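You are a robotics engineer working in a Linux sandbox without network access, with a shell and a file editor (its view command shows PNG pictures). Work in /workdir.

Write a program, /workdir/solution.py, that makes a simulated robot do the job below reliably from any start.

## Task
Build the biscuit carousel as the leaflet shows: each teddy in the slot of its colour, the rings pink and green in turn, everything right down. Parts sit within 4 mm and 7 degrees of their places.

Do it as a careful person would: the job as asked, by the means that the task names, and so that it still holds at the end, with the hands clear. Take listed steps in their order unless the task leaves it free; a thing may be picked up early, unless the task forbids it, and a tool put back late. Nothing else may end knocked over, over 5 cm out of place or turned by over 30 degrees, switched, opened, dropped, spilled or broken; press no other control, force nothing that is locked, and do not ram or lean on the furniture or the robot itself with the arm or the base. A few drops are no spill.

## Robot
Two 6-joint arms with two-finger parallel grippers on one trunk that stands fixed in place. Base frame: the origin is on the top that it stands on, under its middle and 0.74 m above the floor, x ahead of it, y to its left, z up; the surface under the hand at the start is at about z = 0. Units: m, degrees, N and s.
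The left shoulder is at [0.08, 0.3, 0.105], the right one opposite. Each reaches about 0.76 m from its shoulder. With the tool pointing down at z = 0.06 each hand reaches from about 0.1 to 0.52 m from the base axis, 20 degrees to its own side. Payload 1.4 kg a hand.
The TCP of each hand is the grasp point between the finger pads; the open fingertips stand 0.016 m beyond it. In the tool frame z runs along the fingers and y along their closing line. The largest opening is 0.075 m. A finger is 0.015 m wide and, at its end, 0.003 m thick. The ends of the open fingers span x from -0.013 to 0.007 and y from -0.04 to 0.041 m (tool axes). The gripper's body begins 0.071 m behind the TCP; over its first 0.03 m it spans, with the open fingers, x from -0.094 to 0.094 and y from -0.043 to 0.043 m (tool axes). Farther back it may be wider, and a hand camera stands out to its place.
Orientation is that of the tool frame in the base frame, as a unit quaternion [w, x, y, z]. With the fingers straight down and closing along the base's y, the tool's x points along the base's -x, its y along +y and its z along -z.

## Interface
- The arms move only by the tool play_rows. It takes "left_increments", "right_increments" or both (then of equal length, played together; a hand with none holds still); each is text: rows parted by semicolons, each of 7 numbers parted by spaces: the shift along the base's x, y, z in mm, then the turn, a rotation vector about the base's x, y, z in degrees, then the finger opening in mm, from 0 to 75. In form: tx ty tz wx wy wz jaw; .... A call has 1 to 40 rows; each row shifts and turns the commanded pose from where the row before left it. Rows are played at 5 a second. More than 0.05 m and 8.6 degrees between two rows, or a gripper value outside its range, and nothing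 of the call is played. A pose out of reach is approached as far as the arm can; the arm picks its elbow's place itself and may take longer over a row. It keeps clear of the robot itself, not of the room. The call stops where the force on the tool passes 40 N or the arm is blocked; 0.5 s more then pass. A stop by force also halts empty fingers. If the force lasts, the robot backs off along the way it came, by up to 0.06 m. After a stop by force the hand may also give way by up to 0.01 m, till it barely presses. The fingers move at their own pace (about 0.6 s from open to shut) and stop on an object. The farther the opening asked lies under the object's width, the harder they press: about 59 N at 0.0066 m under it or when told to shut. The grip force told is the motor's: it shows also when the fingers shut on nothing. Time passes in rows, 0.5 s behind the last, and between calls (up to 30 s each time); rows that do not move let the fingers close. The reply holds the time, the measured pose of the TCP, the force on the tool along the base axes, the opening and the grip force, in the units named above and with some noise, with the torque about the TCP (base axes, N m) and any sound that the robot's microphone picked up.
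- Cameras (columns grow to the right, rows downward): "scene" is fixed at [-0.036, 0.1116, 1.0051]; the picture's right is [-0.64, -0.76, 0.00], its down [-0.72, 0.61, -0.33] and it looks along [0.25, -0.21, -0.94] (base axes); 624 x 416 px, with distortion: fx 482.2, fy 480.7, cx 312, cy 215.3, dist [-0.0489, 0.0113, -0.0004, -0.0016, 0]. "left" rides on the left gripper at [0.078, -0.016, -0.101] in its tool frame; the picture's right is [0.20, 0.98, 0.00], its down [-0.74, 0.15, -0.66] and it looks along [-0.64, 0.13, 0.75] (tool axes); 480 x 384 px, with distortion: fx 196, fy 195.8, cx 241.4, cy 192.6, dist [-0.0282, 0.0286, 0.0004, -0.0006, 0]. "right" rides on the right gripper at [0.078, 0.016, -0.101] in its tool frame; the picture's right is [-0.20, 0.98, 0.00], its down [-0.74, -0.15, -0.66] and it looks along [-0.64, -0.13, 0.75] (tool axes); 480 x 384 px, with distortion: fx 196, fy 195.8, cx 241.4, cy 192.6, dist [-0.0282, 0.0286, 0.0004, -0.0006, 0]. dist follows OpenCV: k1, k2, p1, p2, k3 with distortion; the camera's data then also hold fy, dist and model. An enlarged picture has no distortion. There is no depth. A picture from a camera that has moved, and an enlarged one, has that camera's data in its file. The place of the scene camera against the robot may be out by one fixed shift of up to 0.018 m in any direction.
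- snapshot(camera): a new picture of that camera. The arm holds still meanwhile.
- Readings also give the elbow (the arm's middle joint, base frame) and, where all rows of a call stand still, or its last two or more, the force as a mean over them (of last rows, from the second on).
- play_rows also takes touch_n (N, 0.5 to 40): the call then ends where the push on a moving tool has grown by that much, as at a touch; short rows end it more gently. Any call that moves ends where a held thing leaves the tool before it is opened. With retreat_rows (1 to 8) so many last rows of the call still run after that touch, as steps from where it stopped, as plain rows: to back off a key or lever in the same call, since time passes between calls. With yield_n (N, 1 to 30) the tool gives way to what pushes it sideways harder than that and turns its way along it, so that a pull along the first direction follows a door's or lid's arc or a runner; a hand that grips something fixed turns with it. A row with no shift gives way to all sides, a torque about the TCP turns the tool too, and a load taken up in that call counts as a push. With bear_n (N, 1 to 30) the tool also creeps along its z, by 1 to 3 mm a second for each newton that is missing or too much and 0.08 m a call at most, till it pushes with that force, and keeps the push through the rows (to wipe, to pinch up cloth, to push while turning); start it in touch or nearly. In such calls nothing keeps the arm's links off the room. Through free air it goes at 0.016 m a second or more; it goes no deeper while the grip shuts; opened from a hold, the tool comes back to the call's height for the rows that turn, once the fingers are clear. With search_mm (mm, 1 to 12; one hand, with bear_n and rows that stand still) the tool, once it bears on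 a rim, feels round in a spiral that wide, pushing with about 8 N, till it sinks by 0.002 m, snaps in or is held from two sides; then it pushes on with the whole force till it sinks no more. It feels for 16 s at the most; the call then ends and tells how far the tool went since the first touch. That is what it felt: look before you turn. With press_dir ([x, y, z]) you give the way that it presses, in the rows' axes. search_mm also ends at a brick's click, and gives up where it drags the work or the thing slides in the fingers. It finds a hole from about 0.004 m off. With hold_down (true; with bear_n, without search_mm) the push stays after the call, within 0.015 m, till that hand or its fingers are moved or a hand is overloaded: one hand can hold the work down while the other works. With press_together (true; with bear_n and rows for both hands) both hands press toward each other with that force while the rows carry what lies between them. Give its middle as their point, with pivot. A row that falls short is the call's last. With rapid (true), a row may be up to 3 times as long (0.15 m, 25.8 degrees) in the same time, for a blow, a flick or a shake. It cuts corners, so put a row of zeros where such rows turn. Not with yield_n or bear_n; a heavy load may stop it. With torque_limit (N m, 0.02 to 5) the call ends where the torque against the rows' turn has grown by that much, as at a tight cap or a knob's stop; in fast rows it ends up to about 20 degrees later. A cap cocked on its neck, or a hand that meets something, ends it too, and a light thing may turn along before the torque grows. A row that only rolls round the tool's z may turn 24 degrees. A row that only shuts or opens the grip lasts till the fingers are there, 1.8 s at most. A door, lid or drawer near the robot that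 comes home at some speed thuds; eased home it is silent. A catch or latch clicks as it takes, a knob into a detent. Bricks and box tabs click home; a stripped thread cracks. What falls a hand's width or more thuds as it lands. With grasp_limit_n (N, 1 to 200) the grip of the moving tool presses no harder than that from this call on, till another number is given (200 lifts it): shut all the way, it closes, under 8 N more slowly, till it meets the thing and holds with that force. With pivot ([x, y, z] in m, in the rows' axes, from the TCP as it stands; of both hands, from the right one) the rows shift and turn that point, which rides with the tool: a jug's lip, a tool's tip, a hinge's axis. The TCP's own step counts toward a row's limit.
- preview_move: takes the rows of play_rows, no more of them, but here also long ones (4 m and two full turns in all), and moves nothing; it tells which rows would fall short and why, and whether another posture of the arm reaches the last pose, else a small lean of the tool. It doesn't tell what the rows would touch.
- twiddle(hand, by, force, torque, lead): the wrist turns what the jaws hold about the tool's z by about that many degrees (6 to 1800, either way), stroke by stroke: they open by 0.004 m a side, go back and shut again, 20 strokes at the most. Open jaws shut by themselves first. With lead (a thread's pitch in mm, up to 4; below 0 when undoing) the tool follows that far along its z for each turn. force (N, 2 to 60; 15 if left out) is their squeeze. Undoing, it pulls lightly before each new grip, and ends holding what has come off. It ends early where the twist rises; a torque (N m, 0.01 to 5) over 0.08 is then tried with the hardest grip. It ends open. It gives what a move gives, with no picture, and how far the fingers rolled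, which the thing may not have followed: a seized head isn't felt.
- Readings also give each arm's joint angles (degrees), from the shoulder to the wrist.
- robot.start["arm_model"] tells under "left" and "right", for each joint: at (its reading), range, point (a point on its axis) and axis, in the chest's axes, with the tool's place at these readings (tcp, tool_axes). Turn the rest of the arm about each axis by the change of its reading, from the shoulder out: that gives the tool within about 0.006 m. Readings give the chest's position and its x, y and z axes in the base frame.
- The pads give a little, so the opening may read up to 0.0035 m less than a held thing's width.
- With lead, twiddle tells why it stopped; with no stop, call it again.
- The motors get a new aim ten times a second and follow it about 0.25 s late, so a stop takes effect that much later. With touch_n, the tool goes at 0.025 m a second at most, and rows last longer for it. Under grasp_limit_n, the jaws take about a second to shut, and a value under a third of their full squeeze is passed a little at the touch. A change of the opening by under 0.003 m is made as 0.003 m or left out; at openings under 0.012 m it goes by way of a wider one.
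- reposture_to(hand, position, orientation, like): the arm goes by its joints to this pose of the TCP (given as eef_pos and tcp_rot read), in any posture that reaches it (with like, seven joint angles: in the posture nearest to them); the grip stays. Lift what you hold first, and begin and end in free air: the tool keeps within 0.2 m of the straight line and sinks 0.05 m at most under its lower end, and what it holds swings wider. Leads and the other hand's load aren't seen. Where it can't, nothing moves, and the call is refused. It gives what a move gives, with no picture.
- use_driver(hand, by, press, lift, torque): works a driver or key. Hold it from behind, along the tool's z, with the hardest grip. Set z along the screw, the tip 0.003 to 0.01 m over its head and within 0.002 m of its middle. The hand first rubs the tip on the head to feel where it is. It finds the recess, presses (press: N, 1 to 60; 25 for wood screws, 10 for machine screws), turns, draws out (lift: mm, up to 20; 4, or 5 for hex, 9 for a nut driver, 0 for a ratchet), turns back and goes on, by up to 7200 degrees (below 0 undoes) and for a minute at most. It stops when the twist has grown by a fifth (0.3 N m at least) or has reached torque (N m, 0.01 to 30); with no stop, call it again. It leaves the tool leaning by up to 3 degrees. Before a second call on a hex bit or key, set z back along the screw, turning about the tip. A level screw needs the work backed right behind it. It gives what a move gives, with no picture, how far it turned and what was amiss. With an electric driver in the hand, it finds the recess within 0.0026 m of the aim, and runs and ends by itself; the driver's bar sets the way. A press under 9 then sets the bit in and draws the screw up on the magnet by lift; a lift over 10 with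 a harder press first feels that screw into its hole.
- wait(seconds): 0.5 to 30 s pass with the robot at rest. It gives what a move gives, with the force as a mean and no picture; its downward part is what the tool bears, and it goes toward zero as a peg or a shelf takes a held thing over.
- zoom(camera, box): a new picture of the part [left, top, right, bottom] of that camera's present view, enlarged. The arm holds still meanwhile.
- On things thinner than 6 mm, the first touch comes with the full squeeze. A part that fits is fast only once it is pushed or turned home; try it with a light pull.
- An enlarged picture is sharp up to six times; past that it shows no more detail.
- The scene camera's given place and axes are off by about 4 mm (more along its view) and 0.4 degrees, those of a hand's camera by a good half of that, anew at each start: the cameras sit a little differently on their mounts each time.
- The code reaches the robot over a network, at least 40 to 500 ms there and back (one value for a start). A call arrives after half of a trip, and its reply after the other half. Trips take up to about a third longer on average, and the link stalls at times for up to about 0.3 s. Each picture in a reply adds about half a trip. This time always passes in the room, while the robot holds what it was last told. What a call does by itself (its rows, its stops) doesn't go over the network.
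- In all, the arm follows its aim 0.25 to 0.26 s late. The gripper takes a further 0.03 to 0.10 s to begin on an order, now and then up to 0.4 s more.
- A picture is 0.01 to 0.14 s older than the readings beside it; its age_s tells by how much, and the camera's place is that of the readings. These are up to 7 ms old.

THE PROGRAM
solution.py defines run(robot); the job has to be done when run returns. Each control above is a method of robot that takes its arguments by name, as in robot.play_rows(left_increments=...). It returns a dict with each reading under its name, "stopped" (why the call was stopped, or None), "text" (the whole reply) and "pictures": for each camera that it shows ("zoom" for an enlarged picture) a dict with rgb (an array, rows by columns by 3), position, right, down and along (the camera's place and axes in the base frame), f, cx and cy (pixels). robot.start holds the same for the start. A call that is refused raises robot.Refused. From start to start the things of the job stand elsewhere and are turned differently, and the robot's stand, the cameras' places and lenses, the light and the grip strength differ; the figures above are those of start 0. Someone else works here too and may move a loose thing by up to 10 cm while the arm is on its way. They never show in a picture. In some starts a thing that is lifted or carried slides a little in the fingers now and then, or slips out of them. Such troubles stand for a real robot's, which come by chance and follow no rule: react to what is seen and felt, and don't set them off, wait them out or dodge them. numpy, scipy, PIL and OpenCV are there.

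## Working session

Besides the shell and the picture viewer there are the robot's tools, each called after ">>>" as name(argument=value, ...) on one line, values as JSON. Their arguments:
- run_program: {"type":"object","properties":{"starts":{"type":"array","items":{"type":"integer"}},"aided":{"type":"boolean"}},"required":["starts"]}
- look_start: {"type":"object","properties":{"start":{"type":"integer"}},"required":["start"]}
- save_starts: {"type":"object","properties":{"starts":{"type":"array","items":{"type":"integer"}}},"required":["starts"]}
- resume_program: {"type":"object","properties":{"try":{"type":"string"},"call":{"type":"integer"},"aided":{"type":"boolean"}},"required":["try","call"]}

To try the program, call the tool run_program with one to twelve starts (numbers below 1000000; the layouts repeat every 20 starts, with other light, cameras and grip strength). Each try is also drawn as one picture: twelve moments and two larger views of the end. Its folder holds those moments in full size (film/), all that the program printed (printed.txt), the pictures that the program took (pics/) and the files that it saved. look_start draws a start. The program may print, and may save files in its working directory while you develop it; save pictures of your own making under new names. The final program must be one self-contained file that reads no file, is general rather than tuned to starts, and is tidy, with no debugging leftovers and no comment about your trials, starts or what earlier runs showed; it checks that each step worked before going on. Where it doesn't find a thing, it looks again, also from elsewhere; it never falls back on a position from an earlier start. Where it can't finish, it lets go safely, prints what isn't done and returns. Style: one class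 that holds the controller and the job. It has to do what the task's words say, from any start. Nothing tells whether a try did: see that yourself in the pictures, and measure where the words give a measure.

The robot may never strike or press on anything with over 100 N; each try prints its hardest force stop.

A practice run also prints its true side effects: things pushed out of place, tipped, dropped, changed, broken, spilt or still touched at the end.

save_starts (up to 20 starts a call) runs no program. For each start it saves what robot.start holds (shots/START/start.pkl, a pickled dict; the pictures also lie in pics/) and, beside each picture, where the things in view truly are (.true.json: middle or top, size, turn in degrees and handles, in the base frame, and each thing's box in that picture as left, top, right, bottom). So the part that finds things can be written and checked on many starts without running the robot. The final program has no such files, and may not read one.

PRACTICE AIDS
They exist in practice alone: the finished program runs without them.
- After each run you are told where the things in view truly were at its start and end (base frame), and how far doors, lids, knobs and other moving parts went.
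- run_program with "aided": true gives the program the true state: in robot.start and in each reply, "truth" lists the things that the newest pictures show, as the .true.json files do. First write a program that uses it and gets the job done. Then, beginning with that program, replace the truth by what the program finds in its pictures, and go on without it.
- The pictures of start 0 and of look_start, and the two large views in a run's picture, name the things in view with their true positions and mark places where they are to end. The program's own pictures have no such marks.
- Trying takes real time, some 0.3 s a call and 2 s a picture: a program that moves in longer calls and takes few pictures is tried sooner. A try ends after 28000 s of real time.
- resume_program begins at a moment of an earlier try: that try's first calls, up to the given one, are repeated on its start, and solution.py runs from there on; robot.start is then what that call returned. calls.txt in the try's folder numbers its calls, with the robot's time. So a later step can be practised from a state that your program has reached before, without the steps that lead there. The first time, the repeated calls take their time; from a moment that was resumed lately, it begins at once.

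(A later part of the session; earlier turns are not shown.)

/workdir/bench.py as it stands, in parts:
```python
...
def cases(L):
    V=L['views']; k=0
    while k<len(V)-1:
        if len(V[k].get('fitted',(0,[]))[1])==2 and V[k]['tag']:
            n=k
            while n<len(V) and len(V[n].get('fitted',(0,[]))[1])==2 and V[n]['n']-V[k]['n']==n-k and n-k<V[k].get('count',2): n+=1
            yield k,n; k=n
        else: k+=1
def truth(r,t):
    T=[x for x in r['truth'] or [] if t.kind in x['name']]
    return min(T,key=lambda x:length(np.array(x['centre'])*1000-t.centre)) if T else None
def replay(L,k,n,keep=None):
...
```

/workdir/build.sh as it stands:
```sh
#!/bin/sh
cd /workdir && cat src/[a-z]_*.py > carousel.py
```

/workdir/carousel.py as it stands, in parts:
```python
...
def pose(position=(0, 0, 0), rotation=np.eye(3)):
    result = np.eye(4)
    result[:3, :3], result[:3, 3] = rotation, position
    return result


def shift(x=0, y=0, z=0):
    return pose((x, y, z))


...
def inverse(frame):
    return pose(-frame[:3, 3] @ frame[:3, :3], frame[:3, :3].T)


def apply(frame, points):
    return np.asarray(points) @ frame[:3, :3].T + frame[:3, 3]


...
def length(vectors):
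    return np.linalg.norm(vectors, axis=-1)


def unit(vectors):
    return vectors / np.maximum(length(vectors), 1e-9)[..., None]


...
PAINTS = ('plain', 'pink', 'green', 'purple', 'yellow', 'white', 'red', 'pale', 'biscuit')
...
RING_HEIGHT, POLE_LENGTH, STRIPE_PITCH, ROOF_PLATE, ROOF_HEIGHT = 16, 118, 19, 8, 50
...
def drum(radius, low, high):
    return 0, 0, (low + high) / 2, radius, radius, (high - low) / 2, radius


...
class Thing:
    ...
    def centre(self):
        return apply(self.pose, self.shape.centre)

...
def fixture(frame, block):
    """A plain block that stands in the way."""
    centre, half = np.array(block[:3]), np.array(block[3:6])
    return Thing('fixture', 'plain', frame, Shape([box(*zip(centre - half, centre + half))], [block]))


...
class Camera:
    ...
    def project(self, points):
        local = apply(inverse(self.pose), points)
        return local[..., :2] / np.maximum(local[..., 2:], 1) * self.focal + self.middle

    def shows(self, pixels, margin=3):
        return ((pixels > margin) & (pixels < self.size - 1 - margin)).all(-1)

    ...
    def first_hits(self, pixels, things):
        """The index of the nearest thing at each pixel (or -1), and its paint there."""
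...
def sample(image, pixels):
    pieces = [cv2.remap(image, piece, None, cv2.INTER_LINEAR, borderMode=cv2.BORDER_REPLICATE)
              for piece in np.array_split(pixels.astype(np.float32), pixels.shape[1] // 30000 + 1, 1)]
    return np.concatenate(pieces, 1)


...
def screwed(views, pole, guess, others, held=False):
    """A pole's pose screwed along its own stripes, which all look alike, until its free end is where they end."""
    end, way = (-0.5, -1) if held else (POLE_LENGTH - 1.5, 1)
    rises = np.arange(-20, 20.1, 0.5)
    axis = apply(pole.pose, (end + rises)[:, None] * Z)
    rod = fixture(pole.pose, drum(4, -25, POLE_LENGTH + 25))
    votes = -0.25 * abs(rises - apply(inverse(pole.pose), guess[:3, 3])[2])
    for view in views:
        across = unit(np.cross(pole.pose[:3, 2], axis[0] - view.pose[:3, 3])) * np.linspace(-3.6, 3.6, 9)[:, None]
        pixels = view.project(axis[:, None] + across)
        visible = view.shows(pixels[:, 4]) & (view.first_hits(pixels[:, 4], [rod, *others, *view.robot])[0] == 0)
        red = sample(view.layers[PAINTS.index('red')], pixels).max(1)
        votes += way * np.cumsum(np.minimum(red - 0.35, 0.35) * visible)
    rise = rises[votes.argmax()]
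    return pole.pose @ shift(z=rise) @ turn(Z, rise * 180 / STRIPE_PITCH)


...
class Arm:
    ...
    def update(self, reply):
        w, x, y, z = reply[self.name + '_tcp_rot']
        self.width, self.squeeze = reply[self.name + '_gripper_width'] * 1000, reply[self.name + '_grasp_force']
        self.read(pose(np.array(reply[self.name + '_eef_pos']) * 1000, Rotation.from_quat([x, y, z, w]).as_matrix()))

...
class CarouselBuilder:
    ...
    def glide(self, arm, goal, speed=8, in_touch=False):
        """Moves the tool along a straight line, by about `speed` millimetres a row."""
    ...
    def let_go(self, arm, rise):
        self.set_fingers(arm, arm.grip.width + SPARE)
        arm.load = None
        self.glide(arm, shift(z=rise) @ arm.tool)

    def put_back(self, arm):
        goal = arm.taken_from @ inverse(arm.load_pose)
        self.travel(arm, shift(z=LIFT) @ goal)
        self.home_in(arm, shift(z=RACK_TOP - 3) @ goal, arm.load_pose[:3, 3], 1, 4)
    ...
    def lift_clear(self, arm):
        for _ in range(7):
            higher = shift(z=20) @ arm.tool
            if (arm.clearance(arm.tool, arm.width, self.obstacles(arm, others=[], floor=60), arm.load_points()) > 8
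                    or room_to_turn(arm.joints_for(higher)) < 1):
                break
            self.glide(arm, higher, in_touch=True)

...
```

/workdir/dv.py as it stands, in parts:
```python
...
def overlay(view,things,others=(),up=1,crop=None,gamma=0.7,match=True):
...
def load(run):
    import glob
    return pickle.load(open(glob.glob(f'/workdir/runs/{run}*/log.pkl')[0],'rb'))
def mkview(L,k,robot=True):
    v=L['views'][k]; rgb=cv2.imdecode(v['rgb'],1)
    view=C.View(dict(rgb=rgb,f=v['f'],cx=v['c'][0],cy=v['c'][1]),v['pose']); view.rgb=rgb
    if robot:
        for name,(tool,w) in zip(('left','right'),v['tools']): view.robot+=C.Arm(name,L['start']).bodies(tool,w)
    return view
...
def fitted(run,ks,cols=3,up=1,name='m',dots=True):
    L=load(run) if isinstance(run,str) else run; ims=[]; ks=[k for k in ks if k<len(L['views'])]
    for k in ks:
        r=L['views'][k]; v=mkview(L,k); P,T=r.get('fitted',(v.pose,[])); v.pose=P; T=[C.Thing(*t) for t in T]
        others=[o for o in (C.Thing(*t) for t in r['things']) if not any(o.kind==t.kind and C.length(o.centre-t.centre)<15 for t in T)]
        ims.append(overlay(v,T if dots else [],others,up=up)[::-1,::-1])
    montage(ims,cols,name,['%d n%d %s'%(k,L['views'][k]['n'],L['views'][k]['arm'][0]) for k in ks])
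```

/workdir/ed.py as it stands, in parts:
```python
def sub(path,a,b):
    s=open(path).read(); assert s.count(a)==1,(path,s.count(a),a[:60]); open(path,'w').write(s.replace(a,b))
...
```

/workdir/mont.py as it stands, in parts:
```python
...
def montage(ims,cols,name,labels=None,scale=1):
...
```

```bash
cd /workdir; export OMP_NUM_THREADS=1 OPENBLAS_NUM_THREADS=1; grep -n "sight v.*pole" runs/035_start7/dev.txt | head -14 | cut -c1-200;  grep -n "sight v.*pole" runs/035_start13/dev.txt | tail -9 | cut -c1-200; grep -n "sight v.*pole" runs/034_start10/dev.txt | head -5 | cut -c1-200; python3 -c "
import dv
dv.fitted('035_start4',[148,149,150,151],cols=2,up=1)
"
```

```text
249:[455 t928]  sight v180 pole 0.75/315 0.83/132; part [ 2.5  0.4 -0.9 18.6 -0.9 27.9] base [ 0.4 -0.7 -0.9 -0.   0.1  0.1] TRUE [ 345. -176.  104.] yaw -88.0 tilt 0
252:[458 t931]  sight v182 pole 0.71/317 0.82/146; part [ -2.1   2.2  -5.8 -31.4  -0.8 -47. ] base [ 0.7 -0.8 -1.2  0.1 -0.  -0.1] TRUE [ 346. -177.   91.] yaw -88.0 tilt 1
260:[466 t941]  sight v184 pole 0.67/253 0.82/173; part [ 0.5 -0.1  0.2 -0.5  1.2  0.1] base [ 0.5 -1.8 -2.2 -0.1  0.1 -0.1] TRUE [ 348. -177.   67.] yaw -89.0 tilt 1
262:[469 t944]  sight v186 pole 0.70/315 0.82/137; part [ 0.2 -0.4  1.2  0.2 -0.1 -0.2] base [ 1.4 -1.7 -0.7  0.1  0.  -0.3] TRUE [ 347. -178.   92.] yaw -89.0 tilt 1
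265:[472 t947]  sight v188 pole 0.71/309 0.81/138; part [ 1.3 -0.4 -0.4  2.6 -0.1  3.9] base [ 0.8 -1.6 -1.   0.2  0.1 -0.5] TRUE [ 348. -179.   89.] yaw -89.0 tilt 1
274:[481 t957]  sight v190 pole 0.69/257 0.81/175; part [ 0.4 -0.4  0.1 -0.6  1.6  0.1] base [ 0.5 -2.7 -2.3 -0.2 -0.  -0.2] TRUE [ 348. -177.   67.] yaw -90.0 tilt 2
276:[484 t960]  sight v192 pole 0.72/307 0.80/135; part [ 1.1 -0.8  0.3  3.2 -0.3  4. ] base [ 1.2 -2.7 -0.9  0.  -0.  -0.5] TRUE [ 347. -180.   92.] yaw -90.0 tilt 2
279:[487 t963]  sight v194 pole 0.69/304 0.81/139; part [ 4.  -1.7  2.6 24.8  0.3 34.4] base [ 0.1 -1.5 -0.3 -0.2 -0.3 -0.4] TRUE [ 347. -178.   88.] yaw -90.0 tilt 2
290:[498 t977]  sight v196 pole 0.68/239 0.85/175; part [-0.5  0.2  0.9 -5.4  1.3 -8. ] base [ 0.5 -1.6 -1.3  0.1  0.1 -0.5] TRUE [ 348. -176.   67.] yaw -90.0 tilt 3
292:[502 t981]  sight v198 pole 0.70/356 0.82/152; part [ 1.8  0.7 -0.  -1.9 -0.  -5.4] base [ 0.8 -1.8 -0.8 -0.   0.1 -0.5] TRUE [ 348. -176.   67.] yaw -90.0 tilt 3
300:[518 t1020]  sight v203 pole 0.71/312 0.85/121; part [ 1.2 -0.8 -1.5  4.5  0.9  8.4] base [ 1.3 -1.5 -0.6 -0.   0.2 -0.6] TRUE [347. -90. 104.] yaw -133.0 tilt 0
303:[521 t1023]  sight v205 pole 0.74/313 0.89/120; part [ 0.7  0.4 -1.  -0.3 -0.2 -0.2] base [ 1.9 -0.9 -0.8 -0.2  0.  -0.4] TRUE [348. -93.  92.] yaw -134.0 tilt 1
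311:[529 t1033]  sight v207 pole 0.74/253 0.83/145; part [ 0.3  0.3 -0.1 -3.   0.2 -4.3] base [ 1.1 -1.3 -1.9 -0.1  0.2 -0.6] TRUE [348. -93.  67.] yaw -134.0 tilt 1
313:[533 t1037]  sight v209 pole 0.76/356 0.83/106; part [ 1.9 -1.7 -0.8  0.5 -0.7 -0.7] base [ 1.6 -1.3 -1.2 -0.3  0.1 -0.5] TRUE [347. -94.  67.] yaw -134.0 tilt 0
291:[497 t862]  sight v188 pole 0.79/256 0.88/171; part [ 0.9  0.3 -0.6 -0.3 -0.1 -0.4] base [-1.6 -0.3 -2.  -0.   0.3 -0.3] TRUE [270. -64.  67.] yaw -124.0 tilt 1
293:[501 t866]  sight v190 pole 0.80/354 0.87/180; part [-3.4 -0.3  0.1 -0.9 -3.4 20.7] base [-1.1 -0.1 -0.9 -0.   0.2 -0.2] TRUE [267. -64.  67.] yaw -123.0 tilt 3
301:[517 t904]  sight v195 pole 0.47/328 0.62/92; 0.43/366 0.61/93; part [ 0.8  1.5 12.  46.7 -0.5 65. ] base [ 0.6  1.5 -0.6  0.   0.8  0.9] TRUE [ 267. -149.   99.] yaw -103.0 tilt 0
304:[520 t906]  sight v197 pole 0.53/356 0.67/92; part [ -4.   -1.8   1.8 -11.7   3.3 -14.9] base [-0.8  0.5 -1.5  0.   0.1  0.1] TRUE [ 266. -144.  105.] yaw -102.0 tilt 1
312:[528 t914]  sight v199 pole 0.46/313 0.74/113; 0.73/314 0.73/116; part [ 6.4  7.3 -5.2 31.  -0.4 42.1] base [-1.2  0.6 -3.5  0.1  0.3  0.1] TRUE [ 260. -143.   86.] yaw -103.0 tilt 4
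314:[531 t916]  sight v201 pole 0.73/378 0.76/104; part [ -3.5  -0.4  -6.5 -41.4  -0.7 -52.5] base [-1.2  0.2 -2.2  0.1  0.3  0. ] TRUE [ 260. -141.  106.] yaw -103.0 tilt 4
317:[534 t919]  sight v203 pole 0.74/322 0.75/72; part [ 0.4  0.4 -1.3 -5.8 -0.7 -7.8] base [-1.1  0.2 -2.5  0.1  0.2  0.1] TRUE [ 270. -152.   99.] yaw -103.0 tilt 3
326:[543 t928]  sight v205 pole 0.70/237 0.77/97; part [ 1.1  0.5 -0.5 -0.2  0.1  0. ] base [-1.   1.  -3.2  0.2  0.3  0. ] TRUE [ 269. -147.   67.] yaw -103.0 tilt 2
328:[547 t932]  sight v207 pole 0.78/315 0.68/97; part [-2.5  3.4 -2.2 -1.3  0.  10.1] base [-1.4  0.1 -2.6  0.1  0.1 -0. ] TRUE [ 268. -147.   67.] yaw -103.0 tilt 3
230:[416 t835]  sight v171 pole 0.57/237 0.70/87; part [ -1.8  -1.8  -4.3 -19.6   0.4 -26.5] base [ 2.2 -0.9 -3.2  0.3 -0.1  0.3] TRUE [420. -94. 104.] yaw -137.0 tilt 1
233:[419 t839]  sight v173 pole 0.60/197 0.70/86; part [ -0.   -0.5  -1.2  -8.4  -0.2 -11.2] base [ 1.5 -0.9 -2.   0.4  0.1  0.3] TRUE [420. -96.  88.] yaw -137.0 tilt 1
241:[427 t849]  sight v175 pole 0.53/111 0.72/106; part [ 1.   0.9 -0.5 -3.7  1.6 -3.5] base [ 1.4 -1.1 -3.5 -0.  -0.2  0.2] TRUE [421. -96.  67.] yaw -138.0 tilt 1
243:[430 t852]  sight v177 pole 0.60/213 0.70/83; part [ -1.5  -0.   -3.8 -22.4  -1.1 -30.9] base [ 1.2 -0.8 -2.5  0.3  0.2  0.3] TRUE [420. -95.  93.] yaw -139.0 tilt 1
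248:[438 t872]  sight v179 pole 0.65/196 0.76/90; 0.65/195 0.78/89; part [ 6.1 -1.4  7.1 45.2  1.8 60.8] base [ 1.1 -0.6 -1.4  0.2  0.  -0.2] TRUE [419. -96.  90.] yaw -155.0 tilt 1
```

View /workdir/v/m.png

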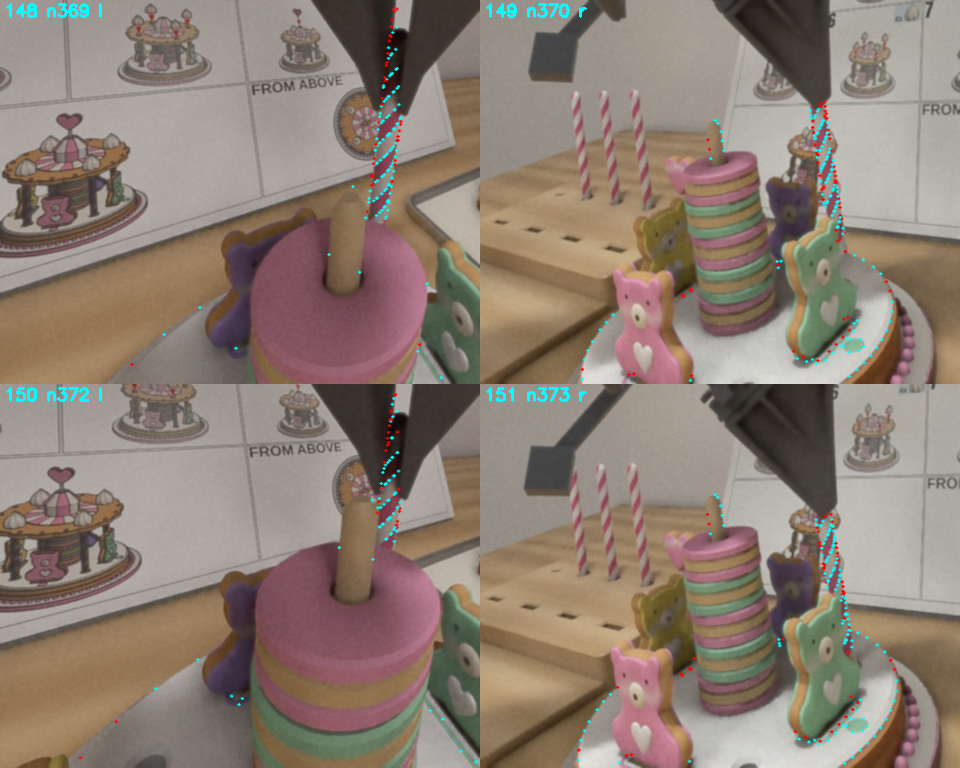

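```bash
cd /workdir; export OMP_NUM_THREADS=1 OPENBLAS_NUM_THREADS=1; cat > ax2.py <<'EOF'
"""first sight of each held pole: axial error without screwing, and the votes"""
import sys,glob,pickle,numpy as np,dv,bench,carousel as C
from carousel import *
out=[]
for run in sys.argv[1:]:
  for path in sorted(glob.glob('runs/%s_start*/log.pkl'%run)):
    L=pickle.load(open(path,'rb')); prev=False
    for k,n in bench.cases(L):
        r=L['views'][k]
        if r['fitted'][1][0][0]!='pole' or 'held' not in r: prev=False; continue
        firstsight=r['held'] and not prev; prev=r['held']
        if not (firstsight or not r['held']): continue
        got={}
        def spy(views,pole,guess,others,held=False):
            got.update(views=views,pole=Thing('pole','red',pole.pose),guess=guess,others=others,held=held); return pole.pose
        C.screwed=spy; keep={}
        try: res=bench.replay(L,k,n,keep)
        except Exception as e: print(path,k,'ERR',e); continue
        if not keep: continue
        tp=bench.truth(r,keep['part'])
        if not tp: continue
        err=keep['part'].centre[2]-keep['frame'][2,3]-tp['centre'][2]*1000
        g=apply(inverse(got['pole'].pose),got['guess'][:3,3])[2]
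        for v in got['views']: v.layers=[l if i==PAINTS.index('red') else None for i,l in enumerate(v.layers)]; v.soft_layers=v.colours=None
        out.append((path[5:-8],k,err,got)); print(path[5:-8],k,'H' if got['held'] else '-','err %.1f guess %.1f'%(err,err+g),flush=True)
pickle.dump(out,open('ax2_%s.pkl'%sys.argv[1][:3],'wb'))
EOF
(timeout 550 python3 ax2.py 035 > o1.txt 2>&1 &  timeout 550 python3 ax2.py 034 '03[0-2]' > o2.txt 2>&1; wait); grep " H " o1.txt | awk '{printf "%s:%s %s/%s; ", $1,$2,$5,$7}' | head -c 3000; echo; grep " H " o2.txt | awk '{printf "%s:%s %s/%s; ", $1,$2,$5,$7}' | head -c 3000; grep ERR o1.txt o2.txt | head -5
```

```text
035_start0:152 5.5/1.3; 035_start0:163 2.1/0.1; 035_start0:174 0.8/-0.5; 035_start0:185 2.3/-0.4; 035_start11:145 0.4/-1.0; 035_start11:156 1.9/0.6; 035_start11:167 1.6/-0.1; 035_start11:178 1.6/-0.6; 035_start12:206 4.4/-0.9; 035_start12:223 4.5/1.1; 035_start12:238 5.2/0.4; 035_start12:259 4.5/-0.6; 035_start13:157 1.1/-0.2; 035_start13:168 0.5/0.7; 035_start13:184 2.2/0.9; 035_start13:195 4.6/0.9; 035_start15:158 1.7/1.7; 035_start15:169 1.8/1.7; 035_start15:180 2.6/1.3; 035_start15:191 0.2/0.8; 035_start4:148 1.0/1.0; 035_start4:184 1.2/1.4; 035_start4:195 1.3/0.5; 035_start4:206 1.0/0.9; 035_start6:142 1.0/-0.2; 035_start6:153 6.4/1.6; 035_start6:164 1.7/1.2; 035_start6:175 0.6/-0.4; 035_start7:180 4.1/0.6; 035_start7:203 0.8/-0.4; 035_start7:214 -0.1/-0.5; 035_start7:231 20.9/19.4; 035_start7:244 6.0/-0.0; 
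034_start10:171 2.2/0.6; 034_start10:190 1.1/0.8; 034_start10:201 1.4/-0.3; 034_start10:212 1.4/0.5; 034_start2:149 1.5/0.8; 034_start2:160 3.1/1.9; 034_start2:171 0.9/0.3; 034_start2:182 0.3/1.4; 034_start5:147 1.5/-0.7; 034_start5:158 4.6/-1.1; 034_start5:169 8.2/1.1; 034_start5:180 6.3/-1.2; 034_start8:148 1.5/0.8; 034_start8:159 0.6/0.5; 034_start8:182 1.3/-0.4; 034_start8:193 2.3/-0.4; 031_start5:299 2.1/-0.1; 031_start5:310 1.8/0.9; 031_start5:321 1.8/0.1; 031_start5:332 3.4/0.4; 031_start7:189 1.5/0.9; 031_start7:200 7.3/-0.6; 031_start8:183 1.0/0.5; 031_start8:194 1.2/0.8; 031_start8:205 2.0/1.2; 031_start8:216 2.5/0.4; 
```

```bash
cd /workdir; export OMP_NUM_THREADS=1 OPENBLAS_NUM_THREADS=1; cat > ax3.py <<'EOF'
import pickle,numpy as np,carousel as C
from carousel import *
from scipy.ndimage import minimum_filter1d
D=pickle.load(open('ax2_035.pkl','rb'))+pickle.load(open('ax2_034.pkl','rb'))
def evidence(views,pole,guess,others,held,wide,erode):
    end, way = (-0.5, -1) if held else (POLE_LENGTH - 1.5, 1)
    rises = np.arange(-20, 20.1, 0.5)
    axis = apply(pole.pose, (end + rises)[:, None] * Z)
    rod = fixture(pole.pose, drum(wide+1 if wide else 4, -25, POLE_LENGTH + 25)); votes=0*rises
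    for view in views:
        across = unit(np.cross(pole.pose[:3, 2], axis[0] - view.pose[:3, 3]))
        pixels = view.project(axis[:, None] + across*np.linspace(-3.6, 3.6, 9)[:, None])
        edge = view.project(axis[:, None] + across*np.array([-wide,0,wide])[:, None]).reshape(-1,2)
        visible = (view.shows(edge) & (view.first_hits(edge, [rod, *others, *view.robot])[0] == 0)).reshape(-1,3).all(1)
        if erode: visible=minimum_filter1d(visible,2*erode+1)
        red = sample(view.layers[PAINTS.index('red')], pixels).max(1)
        votes += way * np.cumsum(np.minimum(red - 0.35, 0.35) * visible)
    return rises,votes
for held in (True,False):
  for wide,erode in ((0,0),(4,4),(6,6),(8,6)):
    E=[(n,k,err,apply(inverse(g['pole'].pose), g['guess'][:3, 3])[2],*evidence(**g,wide=wide,erode=erode)) for n,k,err,g in D if g['held']==held]
    for w in (0.25,0.4):
      for off in (0,-7,7):
        e=np.array([err+r[(v-w*abs(r-(g+off))).argmax()] for n,k,err,g,r,v in E])
        print(held,wide,erode,w,'guess off',off,'median %.1f'%np.median(e),'n>3: %d of %d'%((abs(e-np.median(e))>3).sum(),len(e)),[(E[i][0][1:3]+'_'+E[i][0][9:],E[i][1],round(e[i])) for i in np.nonzero(abs(e-np.median(e))>3)[0]] if off==0 else '')
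EOF
python3 ax3.py | cut -c1-220
```

```text
True 0 0 0.25 guess off 0 median -0.2 n>3: 4 of 59 [('35_0', 152, 6), ('35_4', 148, 10), ('35_6', 153, 5), ('34_10', 171, 5)]
True 0 0 0.25 guess off -7 median -0.9 n>3: 5 of 59 
True 0 0 0.25 guess off 7 median 0.2 n>3: 8 of 59 
True 0 0 0.4 guess off 0 median -0.0 n>3: 3 of 59 [('35_4', 148, 9), ('35_6', 153, 5), ('34_10', 171, 5)]
True 0 0 0.4 guess off -7 median -0.9 n>3: 4 of 59 
True 0 0 0.4 guess off 7 median 0.5 n>3: 12 of 59 
True 4 4 0.25 guess off 0 median 0.2 n>3: 2 of 59 [('35_7', 180, 6), ('31_7', 189, 4)]
True 4 4 0.25 guess off -7 median -1.0 n>3: 11 of 59 
True 4 4 0.25 guess off 7 median 0.5 n>3: 12 of 59 
True 4 4 0.4 guess off 0 median 0.2 n>3: 1 of 59 [('35_7', 180, 6)]
True 4 4 0.4 guess off -7 median -1.0 n>3: 11 of 59 
True 4 4 0.4 guess off 7 median 0.9 n>3: 16 of 59 
True 6 6 0.25 guess off 0 median 0.2 n>3: 2 of 59 [('35_7', 180, 6), ('31_7', 189, 6)]
True 6 6 0.25 guess off -7 median -1.4 n>3: 16 of 59 
True 6 6 0.25 guess off 7 median 0.6 n>3: 15 of 59 
True 6 6 0.4 guess off 0 median 0.2 n>3: 2 of 59 [('35_7', 180, 6), ('31_7', 189, 6)]
True 6 6 0.4 guess off -7 median -1.5 n>3: 18 of 59 
True 6 6 0.4 guess off 7 median 1.1 n>3: 19 of 59 
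True 8 6 0.25 guess off 0 median 0.3 n>3: 0 of 59 []
True 8 6 0.25 guess off -7 median -2.2 n>3: 24 of 59 
True 8 6 0.25 guess off 7 median 0.9 n>3: 19 of 59 
True 8 6 0.4 guess off 0 median 0.2 n>3: 0 of 59 []
True 8 6 0.4 guess off -7 median -2.4 n>3: 24 of 59 
True 8 6 0.4 guess off 7 median 1.4 n>3: 26 of 59 
False 0 0 0.25 guess off 0 median 0.5 n>3: 8 of 64 [('35_0', 191, 14), ('35_12', 244, 13), ('35_13', 190, 12), ('35_4', 176, -5), ('35_4', 179, -14), ('35_7', 226, 20), ('35_7', 250, 16), ('34_10', 185, -3)]
False 0 0 0.25 guess off -7 median 0.3 n>3: 16 of 64 
False 0 0 0.25 guess off 7 median 1.3 n>3: 27 of 64 
False 0 0 0.4 guess off 0 median 0.5 n>3: 5 of 64 [('35_4', 176, -5), ('35_4', 179, -14), ('35_7', 226, 20), ('35_7', 250, 5), ('34_10', 185, -3)]
False 0 0 0.4 guess off -7 median 0.2 n>3: 15 of 64 
False 0 0 0.4 guess off 7 median 1.6 n>3: 28 of 64 
False 4 4 0.25 guess off 0 median 0.5 n>3: 12 of 64 [('35_0', 191, 14), ('35_11', 173, 14), ('35_12', 229, -3), ('35_12', 244, 13), ('35_13', 190, 12), ('35_4', 176, -16), ('35_4', 179, -16), ('35_4', 212, 14), ('35_7', 
False 4 4 0.25 guess off -7 median 0.3 n>3: 15 of 64 
False 4 4 0.25 guess off 7 median 1.3 n>3: 28 of 64 
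False 4 4 0.4 guess off 0 median 0.5 n>3: 11 of 64 [('35_0', 191, 14), ('35_12', 229, -3), ('35_12', 244, 13), ('35_13', 190, 12), ('35_4', 176, -13), ('35_4', 179, -5), ('35_4', 212, 13), ('35_7', 226, 20), ('35_7', 250
False 4 4 0.4 guess off -7 median 0.3 n>3: 14 of 64 
False 4 4 0.4 guess off 7 median 1.3 n>3: 27 of 64 
False 6 6 0.25 guess off 0 median 0.6 n>3: 14 of 64 [('35_0', 191, 14), ('35_11', 173, 14), ('35_12', 229, -3), ('35_12', 244, 13), ('35_13', 190, 12), ('35_4', 176, -16), ('35_4', 179, -16), ('35_4', 212, 14), ('35_7', 
False 6 6 0.25 guess off -7 median 0.3 n>3: 17 of 64 
False 6 6 0.25 guess off 7 median 1.3 n>3: 28 of 64 
False 6 6 0.4 guess off 0 median 0.5 n>3: 11 of 64 [('35_0', 191, 14), ('35_11', 173, 12), ('35_12', 229, -3), ('35_12', 244, 13), ('35_13', 190, 12), ('35_4', 176, -13), ('35_4', 179, -5), ('35_7', 226, 20), ('35_7', 25
False 6 6 0.4 guess off -7 median 0.3 n>3: 14 of 64 
False 6 6 0.4 guess off 7 median 1.5 n>3: 28 of 64 
False 8 6 0.25 guess off 0 median 0.6 n>3: 14 of 64 [('35_0', 191, 14), ('35_11', 173, 12), ('35_12', 244, 13), ('35_13', 190, 12), ('35_4', 176, -16), ('35_4', 179, -16), ('35_4', 212, 14), ('35_7', 226, 20), ('35_7', 2
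False 8 6 0.25 guess off -7 median 0.3 n>3: 18 of 64 
False 8 6 0.25 guess off 7 median 1.3 n>3: 26 of 64 
False 8 6 0.4 guess off 0 median 0.5 n>3: 10 of 64 [('35_0', 191, 14), ('35_11', 173, 12), ('35_12', 244, 13), ('35_13', 190, 12), ('35_4', 176, -13), ('35_4', 179, -5), ('35_7', 226, 20), ('35_7', 250, 15), ('34_10', 18
False 8 6 0.4 guess off -7 median 0.3 n>3: 14 of 64 
False 8 6 0.4 guess off 7 median 1.5 n>3: 27 of 64 
```

```bash
cd /workdir; export OMP_NUM_THREADS=1 OPENBLAS_NUM_THREADS=1; for p in 0:191 12:244 13:190 7:226 7:250 4:176; do s=${p%:*}; v=${p#*:}; grep -A3 "sight v$v " runs/035_start$s/dev.txt | cut -c1-190 | grep "sight\|INSPECT"; done; python3 -c "
import dv,cv2
from mont import montage
import carousel as C
ims=[]
for run,k in (('035_start0',191),('035_start7',226),('035_start7',250)):
    L=dv.load(run)
    for j in (k,k+1):
        r=L['views'][j]; v=dv.mkview(L,j); P,T=r['fitted']; v.pose=P; T=[C.Thing(*t) for t in T]
        ims.append(dv.overlay(v,T[:1],[])[::-1,::-1])
montage(ims,2,'m',['a']*6)
"
```

```text
[505 t857]  sight v191 pole 0.82/354 0.84/180; part [-0.5 -0.9  3.3  0.5 -0.9 48.4] base [-1.   0.1 -0.4 -0.   0.1 -0.1] TRUE [298. -67.  67.] yaw -128.0 tilt 0
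[505 t857]  INSPECT [3.7 1.1]
[569 t945]  sight v244 pole 0.80/358 0.80/221; part [  2.2  -3.6  14.4  -0.6  -1.1 143.5] base [-3.7  1.2  0.3 -0.1  0.  -0. ] TRUE [272. -67.  67.] yaw -128.0 tilt 0
[569 t945]  INSPECT [14.2  1.1]
[573 t948]  sight v247 pole 0.75/340 0.81/219; part [-3.  -0.9  0.8  0.3 -1.  52.5] base [-2.2  1.6 -0.1 -0.1  0.1  0. ] TRUE [272. -67.  67.] yaw -128.0 tilt 0
[573 t948]  INSPECT [1.  1.1]
[501 t866]  sight v190 pole 0.80/354 0.87/180; part [-3.4 -0.3  0.1 -0.9 -3.4 20.7] base [-1.1 -0.1 -0.9 -0.   0.2 -0.2] TRUE [267. -64.  67.] yaw -123.0 tilt 3
[501 t866]  INSPECT [2.9 3.7]
[576 t1117]  sight v226 pole 0.87/164 0.79/105; part [  -1.3   -2.4   19.5    2.1   -4.1 -172.1] base [ 0.5 -1.8  0.3  0.1  0.  -0.3] TRUE [ 262. -175.   67.] yaw -127.0 tilt 3
[576 t1117]  INSPECT [19.8  3.2]
[654 t1255]  sight v250 pole 0.83/358 0.85/199; part [ -4.2   1.5  14.8   2.5   2.7 154.8] base [ 1.3 -1.7 -0.4 -0.   0.2 -0.4] TRUE [264. -91.  67.] yaw -126.0 tilt 3
[654 t1255]  INSPECT [15.3  2.4]
[658 t1259]  sight v253 pole 0.78/349 0.83/202; part [ 3.4  4.   0.6 -0.9  2.5 43.8] base [ 2.4 -2.1  0.4 -0.1  0.  -0.4] TRUE [264. -91.  67.] yaw -126.0 tilt 3
[658 t1259]  INSPECT [3.3 2.5]
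[449 t824]  sight v176 pole 0.49/282 0.89/108; part [ 4.7  6.2  1.3 -3.2 -7.4  4.7] base [ 1.5  2.2 -0.6  0.   0.4  0.3] TRUE [405. -93.  67.] yaw -133.0 tilt 4
[449 t824]  INSPECT [4.9 8.5]
[453 t827]  sight v179 pole 0.64/228 0.82/136; part [ 3.3  4.8 -0.2 -3.  -0.9 -1.4] base [ 3.   1.1 -0.8 -0.1 -0.1  0.2] TRUE [405. -93.  67.] yaw -133.0 tilt 4
[453 t827]  INSPECT [3.6 3. ]
```

View /workdir/v/m.png

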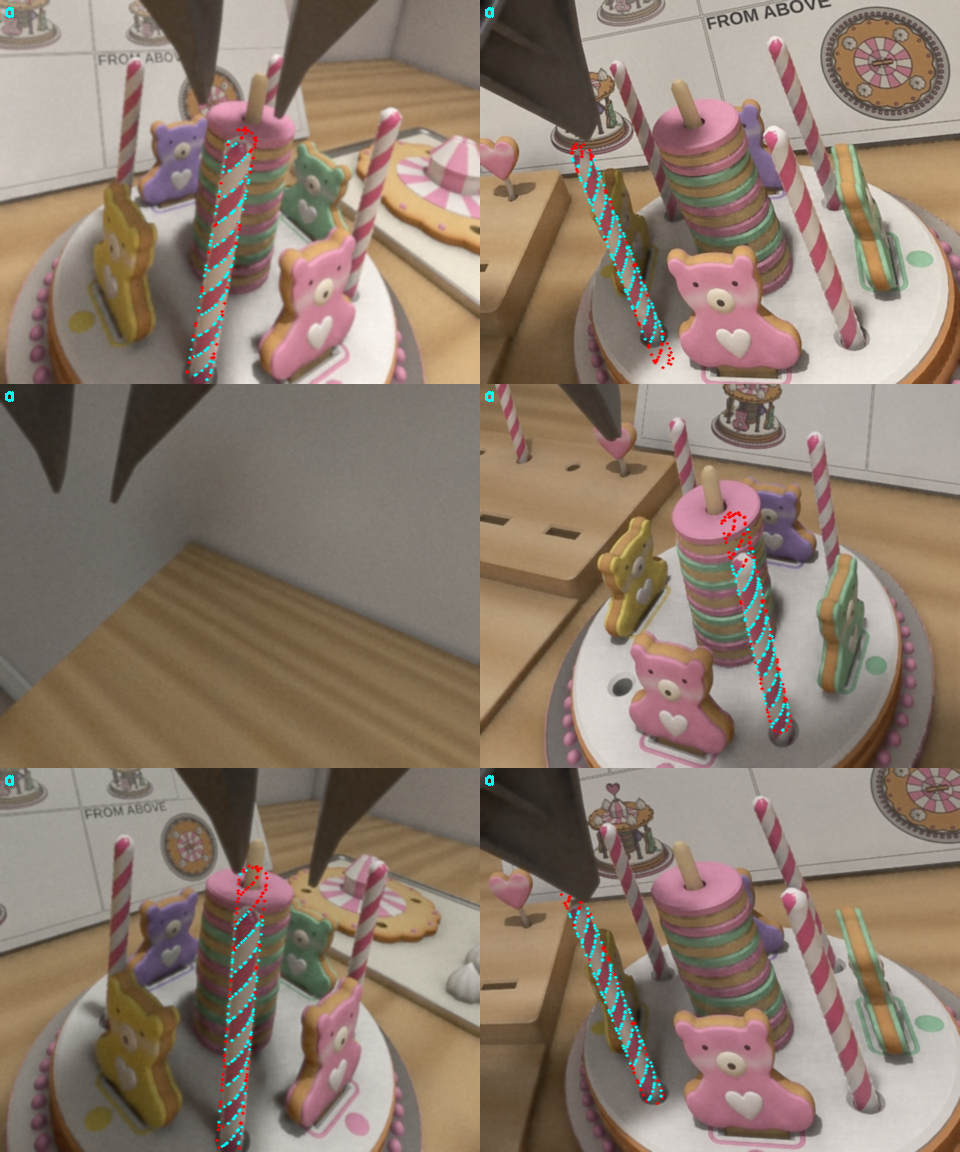

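```bash
cd /workdir; export OMP_NUM_THREADS=1 OPENBLAS_NUM_THREADS=1; cat > ax3.py <<'EOF'
import pickle,numpy as np,carousel as C
from carousel import *
from scipy.ndimage import minimum_filter1d
D=pickle.load(open('ax2_035.pkl','rb'))+pickle.load(open('ax2_034.pkl','rb'))
def evidence(views,pole,guess,others,held,wide,erode,lim):
    end, way = (-0.5, -1) if held else (POLE_LENGTH - 1.5, 1)
    others=[o for o in others if not (o.kind=='pole' and length((o.centre-pole.centre)[:2])<15)]
    rises = np.arange(-20, 20.1, 0.5)
    axis = apply(pole.pose, (end + rises)[:, None] * Z)
    rod = fixture(pole.pose, drum(wide+1, -25, POLE_LENGTH + 25)); votes=0*rises
    for view in views:
        across = unit(np.cross(pole.pose[:3, 2], axis[0] - view.pose[:3, 3]))
        pixels = view.project(axis[:, None] + across*np.r_[-wide,np.linspace(-3.6, 3.6, 9),wide][:, None])
        edge = pixels[:,::5].reshape(-1,2)
        visible = (view.shows(edge) & (view.first_hits(edge, [rod, *others, *view.robot])[0] == 0)).reshape(-1,3).all(1)
        red = sample(view.layers[PAINTS.index('red')], pixels)
        visible&=red[:,::10].max(1)<lim
        if erode: visible=minimum_filter1d(visible,2*erode+1)
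        votes += way * np.cumsum(np.minimum(red[:,1:-1].max(1) - 0.35, 0.35) * visible)
    return rises,votes
for held in (True,False):
  for wide,erode,lim in ((7,0,0.25),(7,3,0.25),(7,6,0.25),(7,3,0.15),(8,4,0.25),(8,6,0.25),(8,6,0.15)):
    E=[(n,k,err,apply(inverse(g['pole'].pose), g['guess'][:3, 3])[2],*evidence(**g,wide=wide,erode=erode,lim=lim)) for n,k,err,g in D if g['held']==held]
    for w in (0.25,0.4):
      s=''
      for off in (0,-8,8):
        e=np.array([err+r[(v-w*abs(r-(g+off))).argmax()] for n,k,err,g,r,v in E])
        s+=' | %d/%d'%((abs(e-0.3)>3).sum(),len(e))+(str([(E[i][0][1:3]+'_'+E[i][0][9:],E[i][1],round(e[i])) for i in np.nonzero(abs(e-0.3)>3)[0]]) if off==0 else '')
      print(held,wide,erode,lim,w,s)
EOF
python3 ax3.py | cut -c1-200
```

```text
True 7 0 0.25 0.25  | 0/59[] | 16/59 | 17/59
True 7 0 0.25 0.4  | 0/59[] | 19/59 | 22/59
True 7 3 0.25 0.25  | 2/59[('35_7', 180, 4), ('31_7', 189, 4)] | 20/59 | 18/59
True 7 3 0.25 0.4  | 1/59[('35_7', 180, 4)] | 20/59 | 23/59
True 7 6 0.25 0.25  | 2/59[('35_7', 180, 6), ('31_7', 189, 5)] | 21/59 | 20/59
True 7 6 0.25 0.4  | 2/59[('35_7', 180, 6), ('31_7', 189, 5)] | 23/59 | 24/59
True 7 3 0.15 0.25  | 1/59[('31_7', 189, 4)] | 19/59 | 19/59
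True 7 3 0.15 0.4  | 0/59[] | 19/59 | 24/59
True 8 4 0.25 0.25  | 0/59[] | 24/59 | 21/59
True 8 4 0.25 0.4  | 0/59[] | 27/59 | 26/59
True 8 6 0.25 0.25  | 0/59[] | 26/59 | 23/59
True 8 6 0.25 0.4  | 0/59[] | 27/59 | 27/59
True 8 6 0.15 0.25  | 0/59[] | 26/59 | 24/59
True 8 6 0.15 0.4  | 0/59[] | 27/59 | 27/59
False 7 0 0.25 0.25  | 5/64[('35_4', 176, -8), ('35_4', 179, -5), ('35_7', 226, 12), ('35_7', 250, 5), ('34_10', 185, -3)] | 11/64 | 14/64
False 7 0 0.25 0.4  | 4/64[('35_4', 176, -6), ('35_4', 179, -4), ('35_7', 250, 5), ('34_10', 185, -3)] | 13/64 | 16/64
False 7 3 0.25 0.25  | 4/64[('35_4', 176, -6), ('35_4', 179, -5), ('35_7', 250, 5), ('34_10', 185, -3)] | 16/64 | 15/64
False 7 3 0.25 0.4  | 4/64[('35_4', 176, -6), ('35_4', 179, -4), ('35_7', 250, 5), ('34_10', 185, -3)] | 17/64 | 16/64
False 7 6 0.25 0.25  | 6/64[('35_12', 265, -4), ('35_4', 176, -5), ('35_4', 179, -5), ('35_7', 250, 4), ('35_7', 253, 3), ('34_10', 185, -3)] | 18/64 | 18/64
False 7 6 0.25 0.4  | 5/64[('35_4', 176, -5), ('35_4', 179, -4), ('35_7', 250, 4), ('35_7', 253, 3), ('34_10', 185, -3)] | 18/64 | 19/64
False 7 3 0.15 0.25  | 4/64[('35_4', 176, -6), ('35_4', 179, -5), ('35_7', 250, 5), ('34_10', 185, -3)] | 16/64 | 15/64
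False 7 3 0.15 0.4  | 4/64[('35_4', 176, -6), ('35_4', 179, -4), ('35_7', 250, 5), ('34_10', 185, -3)] | 17/64 | 17/64
False 8 4 0.25 0.25  | 6/64[('35_12', 244, -7), ('35_13', 163, -3), ('35_4', 176, -6), ('35_4', 179, -5), ('35_7', 250, 5), ('34_10', 185, -3)] | 18/64 | 19/64
False 8 4 0.25 0.4  | 5/64[('35_13', 163, -3), ('35_4', 176, -6), ('35_4', 179, -4), ('35_7', 250, 5), ('34_10', 185, -3)] | 20/64 | 18/64
False 8 6 0.25 0.25  | 5/64[('35_12', 244, -7), ('35_13', 163, -3), ('35_4', 176, -7), ('35_7', 250, 5), ('34_10', 185, -3)] | 19/64 | 20/64
False 8 6 0.25 0.4  | 4/64[('35_13', 163, -3), ('35_4', 176, -7), ('35_7', 250, 5), ('34_10', 185, -3)] | 20/64 | 21/64
False 8 6 0.15 0.25  | 5/64[('35_12', 244, -7), ('35_13', 163, -3), ('35_4', 176, -6), ('35_7', 250, 5), ('34_10', 185, -3)] | 19/64 | 21/64
False 8 6 0.15 0.4  | 4/64[('35_13', 163, -3), ('35_4', 176, -6), ('35_7', 250, 5), ('34_10', 185, -3)] | 21/64 | 22/64
```

```bash
cd /workdir; export OMP_NUM_THREADS=1 OPENBLAS_NUM_THREADS=1; cat ed.py; python3 - <<'EOF'
from ed import *
sub(V,'''    """A pole's pose screwed along its own stripes, which all look alike, until its free end is where they end."""''',
'''    """A pole's pose screwed along its own stripes, which all look alike, until its free end is where they end.
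    Only a stretch that is in clear sight, and has nothing red behind it, can outvote the guess."""''')
sub(V,"drum(4, -25, POLE_LENGTH + 25))\n    votes = -0.25 *","drum(8, -25, POLE_LENGTH + 25))\n    offsets = np.r_[-7, np.linspace(-3.6, 3.6, 9), 7][:, None]\n    votes = -0.33 *")
sub(V,'''        across = unit(np.cross(pole.pose[:3, 2], axis[0] - view.pose[:3, 3])) * np.linspace(-3.6, 3.6, 9)[:, None]
        pixels = view.project(axis[:, None] + across)
        visible = view.shows(pixels[:, 4]) & (view.first_hits(pixels[:, 4], [rod, *others, *view.robot])[0] == 0)
        red = sample(view.layers[PAINTS.index('red')], pixels).max(1)
        votes += way * np.cumsum(np.minimum(red - 0.35, 0.35) * visible)
''','''        pixels = view.project(axis[:, None] + offsets * unit(np.cross(pole.pose[:3, 2], axis[0] - view.pose[:3, 3])))
        red = sample(view.layers[PAINTS.index('red')], pixels)
        telling = np.maximum(red[:, 0], red[:, -1]) < 0.25
        for line in pixels.transpose(1, 0, 2)[::5]:
            telling &= view.shows(line) & (view.first_hits(line, [rod, *others, *view.robot])[0] == 0)
        votes += way * np.cumsum(np.minimum(red[:, 1:-1].max(1) - 0.35, 0.35) * telling)
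''')
sub(J,'''        arm.load = None
        self.glide(arm, shift(z=rise) @ arm.tool)
''','''        arm.load = None
        try:
            self.glide(arm, shift(z=rise) @ arm.tool)
        except Trouble:
            self.lift_clear(arm)
''')
EOF
./build.sh; cat src/d_arm.py
```

```text
def sub(path,a,b):
    s=open(path).read(); assert s.count(a)==1,(path,s.count(a),a[:60]); open(path,'w').write(s.replace(a,b))
def between(path,a,b,new):
    s=open(path).read(); i=s.index(a); j=s.index(b,i); open(path,'w').write(s[:i]+new+s[j:])
A,B,V,D,J=['src/'+n+'.py' for n in('a_geometry','b_shapes','c_vision','d_arm','e_job')]
# ---------------------------------------------------------------- arms

LINKS = (shift(), shift(20, 0, 105), shift(0, 0, 264), shift(-60, 0, 245), shift(0, 0, 74), shift())
AXES = np.array([Z, Y, Y, Y, X, Z])
FLANGE = shift(44, 0, 166.3)
LOWEST, HIGHEST = np.radians([(-140, -80, 24, -86, -80, -116), (140, 110, 160, 86, 80, 116)])
DEAD_BAND, SHOULDER_DRAG = np.radians([0.22, 0.1, 0.6, 0.48, 0.42, 0.34]), np.radians(0.5) / 300
BACKLASH = np.radians(0.17)
# An arm's errors: its joints' offsets, the sag of four of them, its camera's mounting and its foot's.
USUAL_ERRORS = np.r_[np.zeros(6), np.radians([2, 2.5, 0, 5]) / 1000, np.zeros(6), spread(0, 0, 0, 0, -1, 0)]
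ERROR_SPREAD = np.r_[np.radians([0.7, 0.7, 1, 2.5, 2, 3]), np.radians([1, 1.5, 1.5, 2.5]) / 1000,
                     spread(2, 2, 2, 0.25, 0.25, 0.25), spread(12, 8, 5, 0.25, 0.3, 0.01)]
WIDEST, NO_LIMIT = 75, 200
PAD = shift(z=9)
PALM = np.array([(-97, -43, -92), (8, 43, -62)])
FINGER = ((16, -5, 6, 3), (0, -15, 7, 6), (-20, -33, 8, 13), (-35, -49, 9, 20), (-48, -93, 10, 24), (-71, -93, 10, 27))


@lru_cache(None)
def gripper_shape(opening):
    """The gripper in the tool frame; a finger is given by height, back, front and thickness."""
    pieces = [hull([(x, side * (opening / 2 + y), z) for z, back, front, thick in FINGER[k:k + 2]
                    for x in (back, front) for y in (0, thick)]) for side in (1, -1) for k in range(len(FINGER) - 1)]
    pieces += [box(*PALM.T), box((-95, -14), (-30, 30), (-166, -92))]
    return Shape(pieces, [(-15, 0, -10, 25, opening / 2 + 16, 26, 0), (-43, 0, -64, 54, opening / 2 + 27, 28, 0),
                          (-54, 0, -129, 41, 30, 37, 10), (45, 0, -103, 48, 30, 15, 10)])


@lru_cache(None)
def gripper_points(opening):
    points = gripper_shape(opening).surface(7)
    coarse = np.unique(points // 14, axis=0, return_index=True)[1]
    return np.r_[points[points[:, 2] > -40], points[coarse][points[coarse, 2] <= -40]]


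@lru_cache(None)
def limb_shape(extent):
    return Shape([loft(circle(8), [(0, -30), (36, -30), (36, extent + 30), (0, extent + 30)], 'plain')],
                 [drum(38, -35, extent + 35)])


def picture_pose(picture):
    left, _, right = np.linalg.svd(np.c_[picture['right'], picture['down'], picture['along']])
    return pose(np.array(picture['position']) * 1000, left @ right)


class Arm:
    """One arm's geometry, its last readings, and the errors that lie between those and the truth."""

    def __init__(self, name, start):
        self.name, self.foot = name, np.array([60, 300 if name == 'left' else -300, 0])
        self.errors = USUAL_ERRORS
        self.reading, self.joints, self.slack = None, None, 0
        self.width, self.squeeze = WIDEST, 0
        self.opening, self.grasp_limit = WIDEST, NO_LIMIT
        self.load = self.load_pose = self.grip = self.taken_from = None
        self.failed_at = []
        self.update(start)
        self.command, self.home = self.reading, self.joints
        self.lens = start['pictures'][name]
        self.mount = inverse(self.reading) @ picture_pose(self.lens)

    def update(self, reply):
        w, x, y, z = reply[self.name + '_tcp_rot']
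        self.width, self.squeeze = reply[self.name + '_gripper_width'] * 1000, reply[self.name + '_grasp_force']
        self.read(pose(np.array(reply[self.name + '_eef_pos']) * 1000, Rotation.from_quat([x, y, z, w]).as_matrix()))

    def read(self, reading):
        joints = self.solve(reading)
        if self.joints is not None:
            self.slack = np.clip(self.slack - joints[0] + self.joints[0], -BACKLASH, BACKLASH)
        self.reading, self.joints = reading, joints
        if self.load:
            self.load.pose = self.tool @ self.load_pose

    def frames(self, joints):
        frame, result = pose(self.foot), []
        for link, axis, joint in zip(LINKS, AXES, joints):
            frame = frame @ link @ pose(rotation=spin(axis * joint))
            result.append(frame)
        return np.array(result + [frame @ FLANGE])

    def tool_at(self, joints):
        return self.frames(joints)[-1]

    def solve(self, tool):
        """The joints for a tool pose; out of reach, the elbow comes out straight."""
        wrist = apply(tool, -FLANGE[:3, 3]) - self.foot
        swing = np.arctan2(wrist[1], wrist[0])
        axes = spin(-swing * Z) @ tool[:3, :3]
        pitch = np.arctan2(axes[0, 2], axes[2, 2]) % (2 * np.pi)
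        out, up = np.hypot(*wrist[:2]) - 20 - 74 * np.sin(pitch), wrist[2] - 105 - 74 * np.cos(pitch)
        upper, fore = 264, np.hypot(60, 245)
        bend = np.arccos(np.clip((out ** 2 + up ** 2 - upper ** 2 - fore ** 2) / (2 * upper * fore), -1, 1))
        shoulder = np.arctan2(out, up) - np.arctan2(fore * np.sin(bend), upper + fore * np.cos(bend))
        elbow = bend + np.arctan2(60, 245)
        return np.array([swing, shoulder, elbow, pitch - shoulder - elbow,
                         -np.arcsin(np.clip(axes[1, 2], -1, 1)), np.arctan2(axes[1, 0], axes[1, 1])])

    def levers(self, joints):
        """The arm of the hand's weight about each joint."""
        frames = self.frames(joints)
        moments = np.cross(apply(frames[-1], (-44, 0, -110)) - frames[:6, :3, 3], -Z)
        return np.einsum('ij,ijk,ik->i', moments, frames[:6, :3, :3], AXES)

    def dead_band(self, joints):
        """How far friction lets each joint trail its command."""
        return DEAD_BAND + np.eye(6)[1] * SHOULDER_DRAG * abs(self.levers(joints))

    def deviation(self, joints, errors):
        """True joint angles less their readings: offsets, and sag under the hand's weight."""
        return errors[:6] + np.r_[0, errors[6:10], 0] * self.levers(joints)

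    def footing(self, errors):
        return pose(self.foot) @ from_twist(errors[16:]) @ pose(-self.foot)

    def true_tool(self, joints, slack=0, errors=None):
        errors = self.errors if errors is None else errors
        return self.footing(errors) @ self.tool_at(joints + self.deviation(joints, errors) + np.eye(6)[0] * slack)

    def joints_for(self, tool):
        """The readings at which the tool truly has this pose."""
        true = self.solve(inverse(self.footing(self.errors)) @ tool)
        return true - self.deviation(true - self.deviation(true, self.errors), self.errors)

    @property
    def tool(self):
        return self.true_tool(self.joints, self.slack)

    def camera_at(self, tool, robot=()):
        return Camera(tool @ self.mount @ from_twist(self.errors[10:16]), self.lens['f'],
                      (self.lens['cx'], self.lens['cy']), self.lens['rgb'].shape[1::-1], robot)

    def bodies(self, tool, opening):
        """The gripper and the limbs as things, for a tool pose."""
        frames = self.frames(self.solve(tool))
        limbs = ((frames[1], 264), (frames[2] @ turn(Y, -13.8), 252), (frames[3], 74))
        return [Thing('arm', 'plain', tool, gripper_shape(round(opening))),
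                *(Thing('arm', 'plain', frame, limb_shape(extent)) for frame, extent in limbs)]

    @property
    def holds(self):
        return self.squeeze > 0.8 and abs(self.width - self.grip.width) < 4 + self.grip.width / 20

    def load_points(self):
        return apply(self.load_pose, self.load.shape.surface(8)) if self.load else None

    def room_from_itself(self, tool):
        """How much nearer to its own upper arm the hand may come before the robot is apt to refuse."""
        shoulder, elbow = self.frames(self.solve(tool))[1:3, :3, 3]
        column = apply(inverse(tool), np.r_[np.linspace(self.foot, shoulder, 5), np.linspace(shoulder, elbow, 12)])
        return min(cdist(column, gripper_points(WIDEST)).min() - 72, length(column - self.mount[:3, 3]).min() - 84)

    def clearance(self, tool, opening, obstacles, load=None):
        """The least distance from the hand, the forearm and the load's points (tool frame) to an obstacle."""
        frames = self.frames(self.solve(tool))
        limbs = np.r_[np.linspace(frames[2, :3, 3], frames[3, :3, 3], 7), frames[4:5, :3, 3]]
        camera = apply(tool, np.linspace(self.mount[:3, 3], (0, 0, -112), 5))
        points = gripper_points(round(opening))
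        points = apply(tool, points if load is None else np.r_[points, load])
        radii = np.r_[np.full(len(limbs), 40), 18, np.full(4, 10), np.zeros(len(points))]
        spikes = abs(apply(inverse(tool), obstacles.spikes) - PALM.mean(0)) - np.ptp(PALM, axis=0) / 2
        return np.r_[obstacles.distances(np.r_[limbs, camera, points]) - radii,
                     outside(outside(spikes[:, 0], spikes[:, 1]), spikes[:, 2]) - 2].min()


def room_to_turn(joints):
    """Degrees from the nearest joint limit, or from where the wrist comes too near the axis of the arm's swing."""
    out = 20 + (264, 252, 74) @ np.sin(np.cumsum(joints[1:4]) - np.radians((0, 13.8, 0)))
    return np.degrees(min((joints - LOWEST).min(), (HIGHEST - joints).min(), (out - 60) / 250))
```

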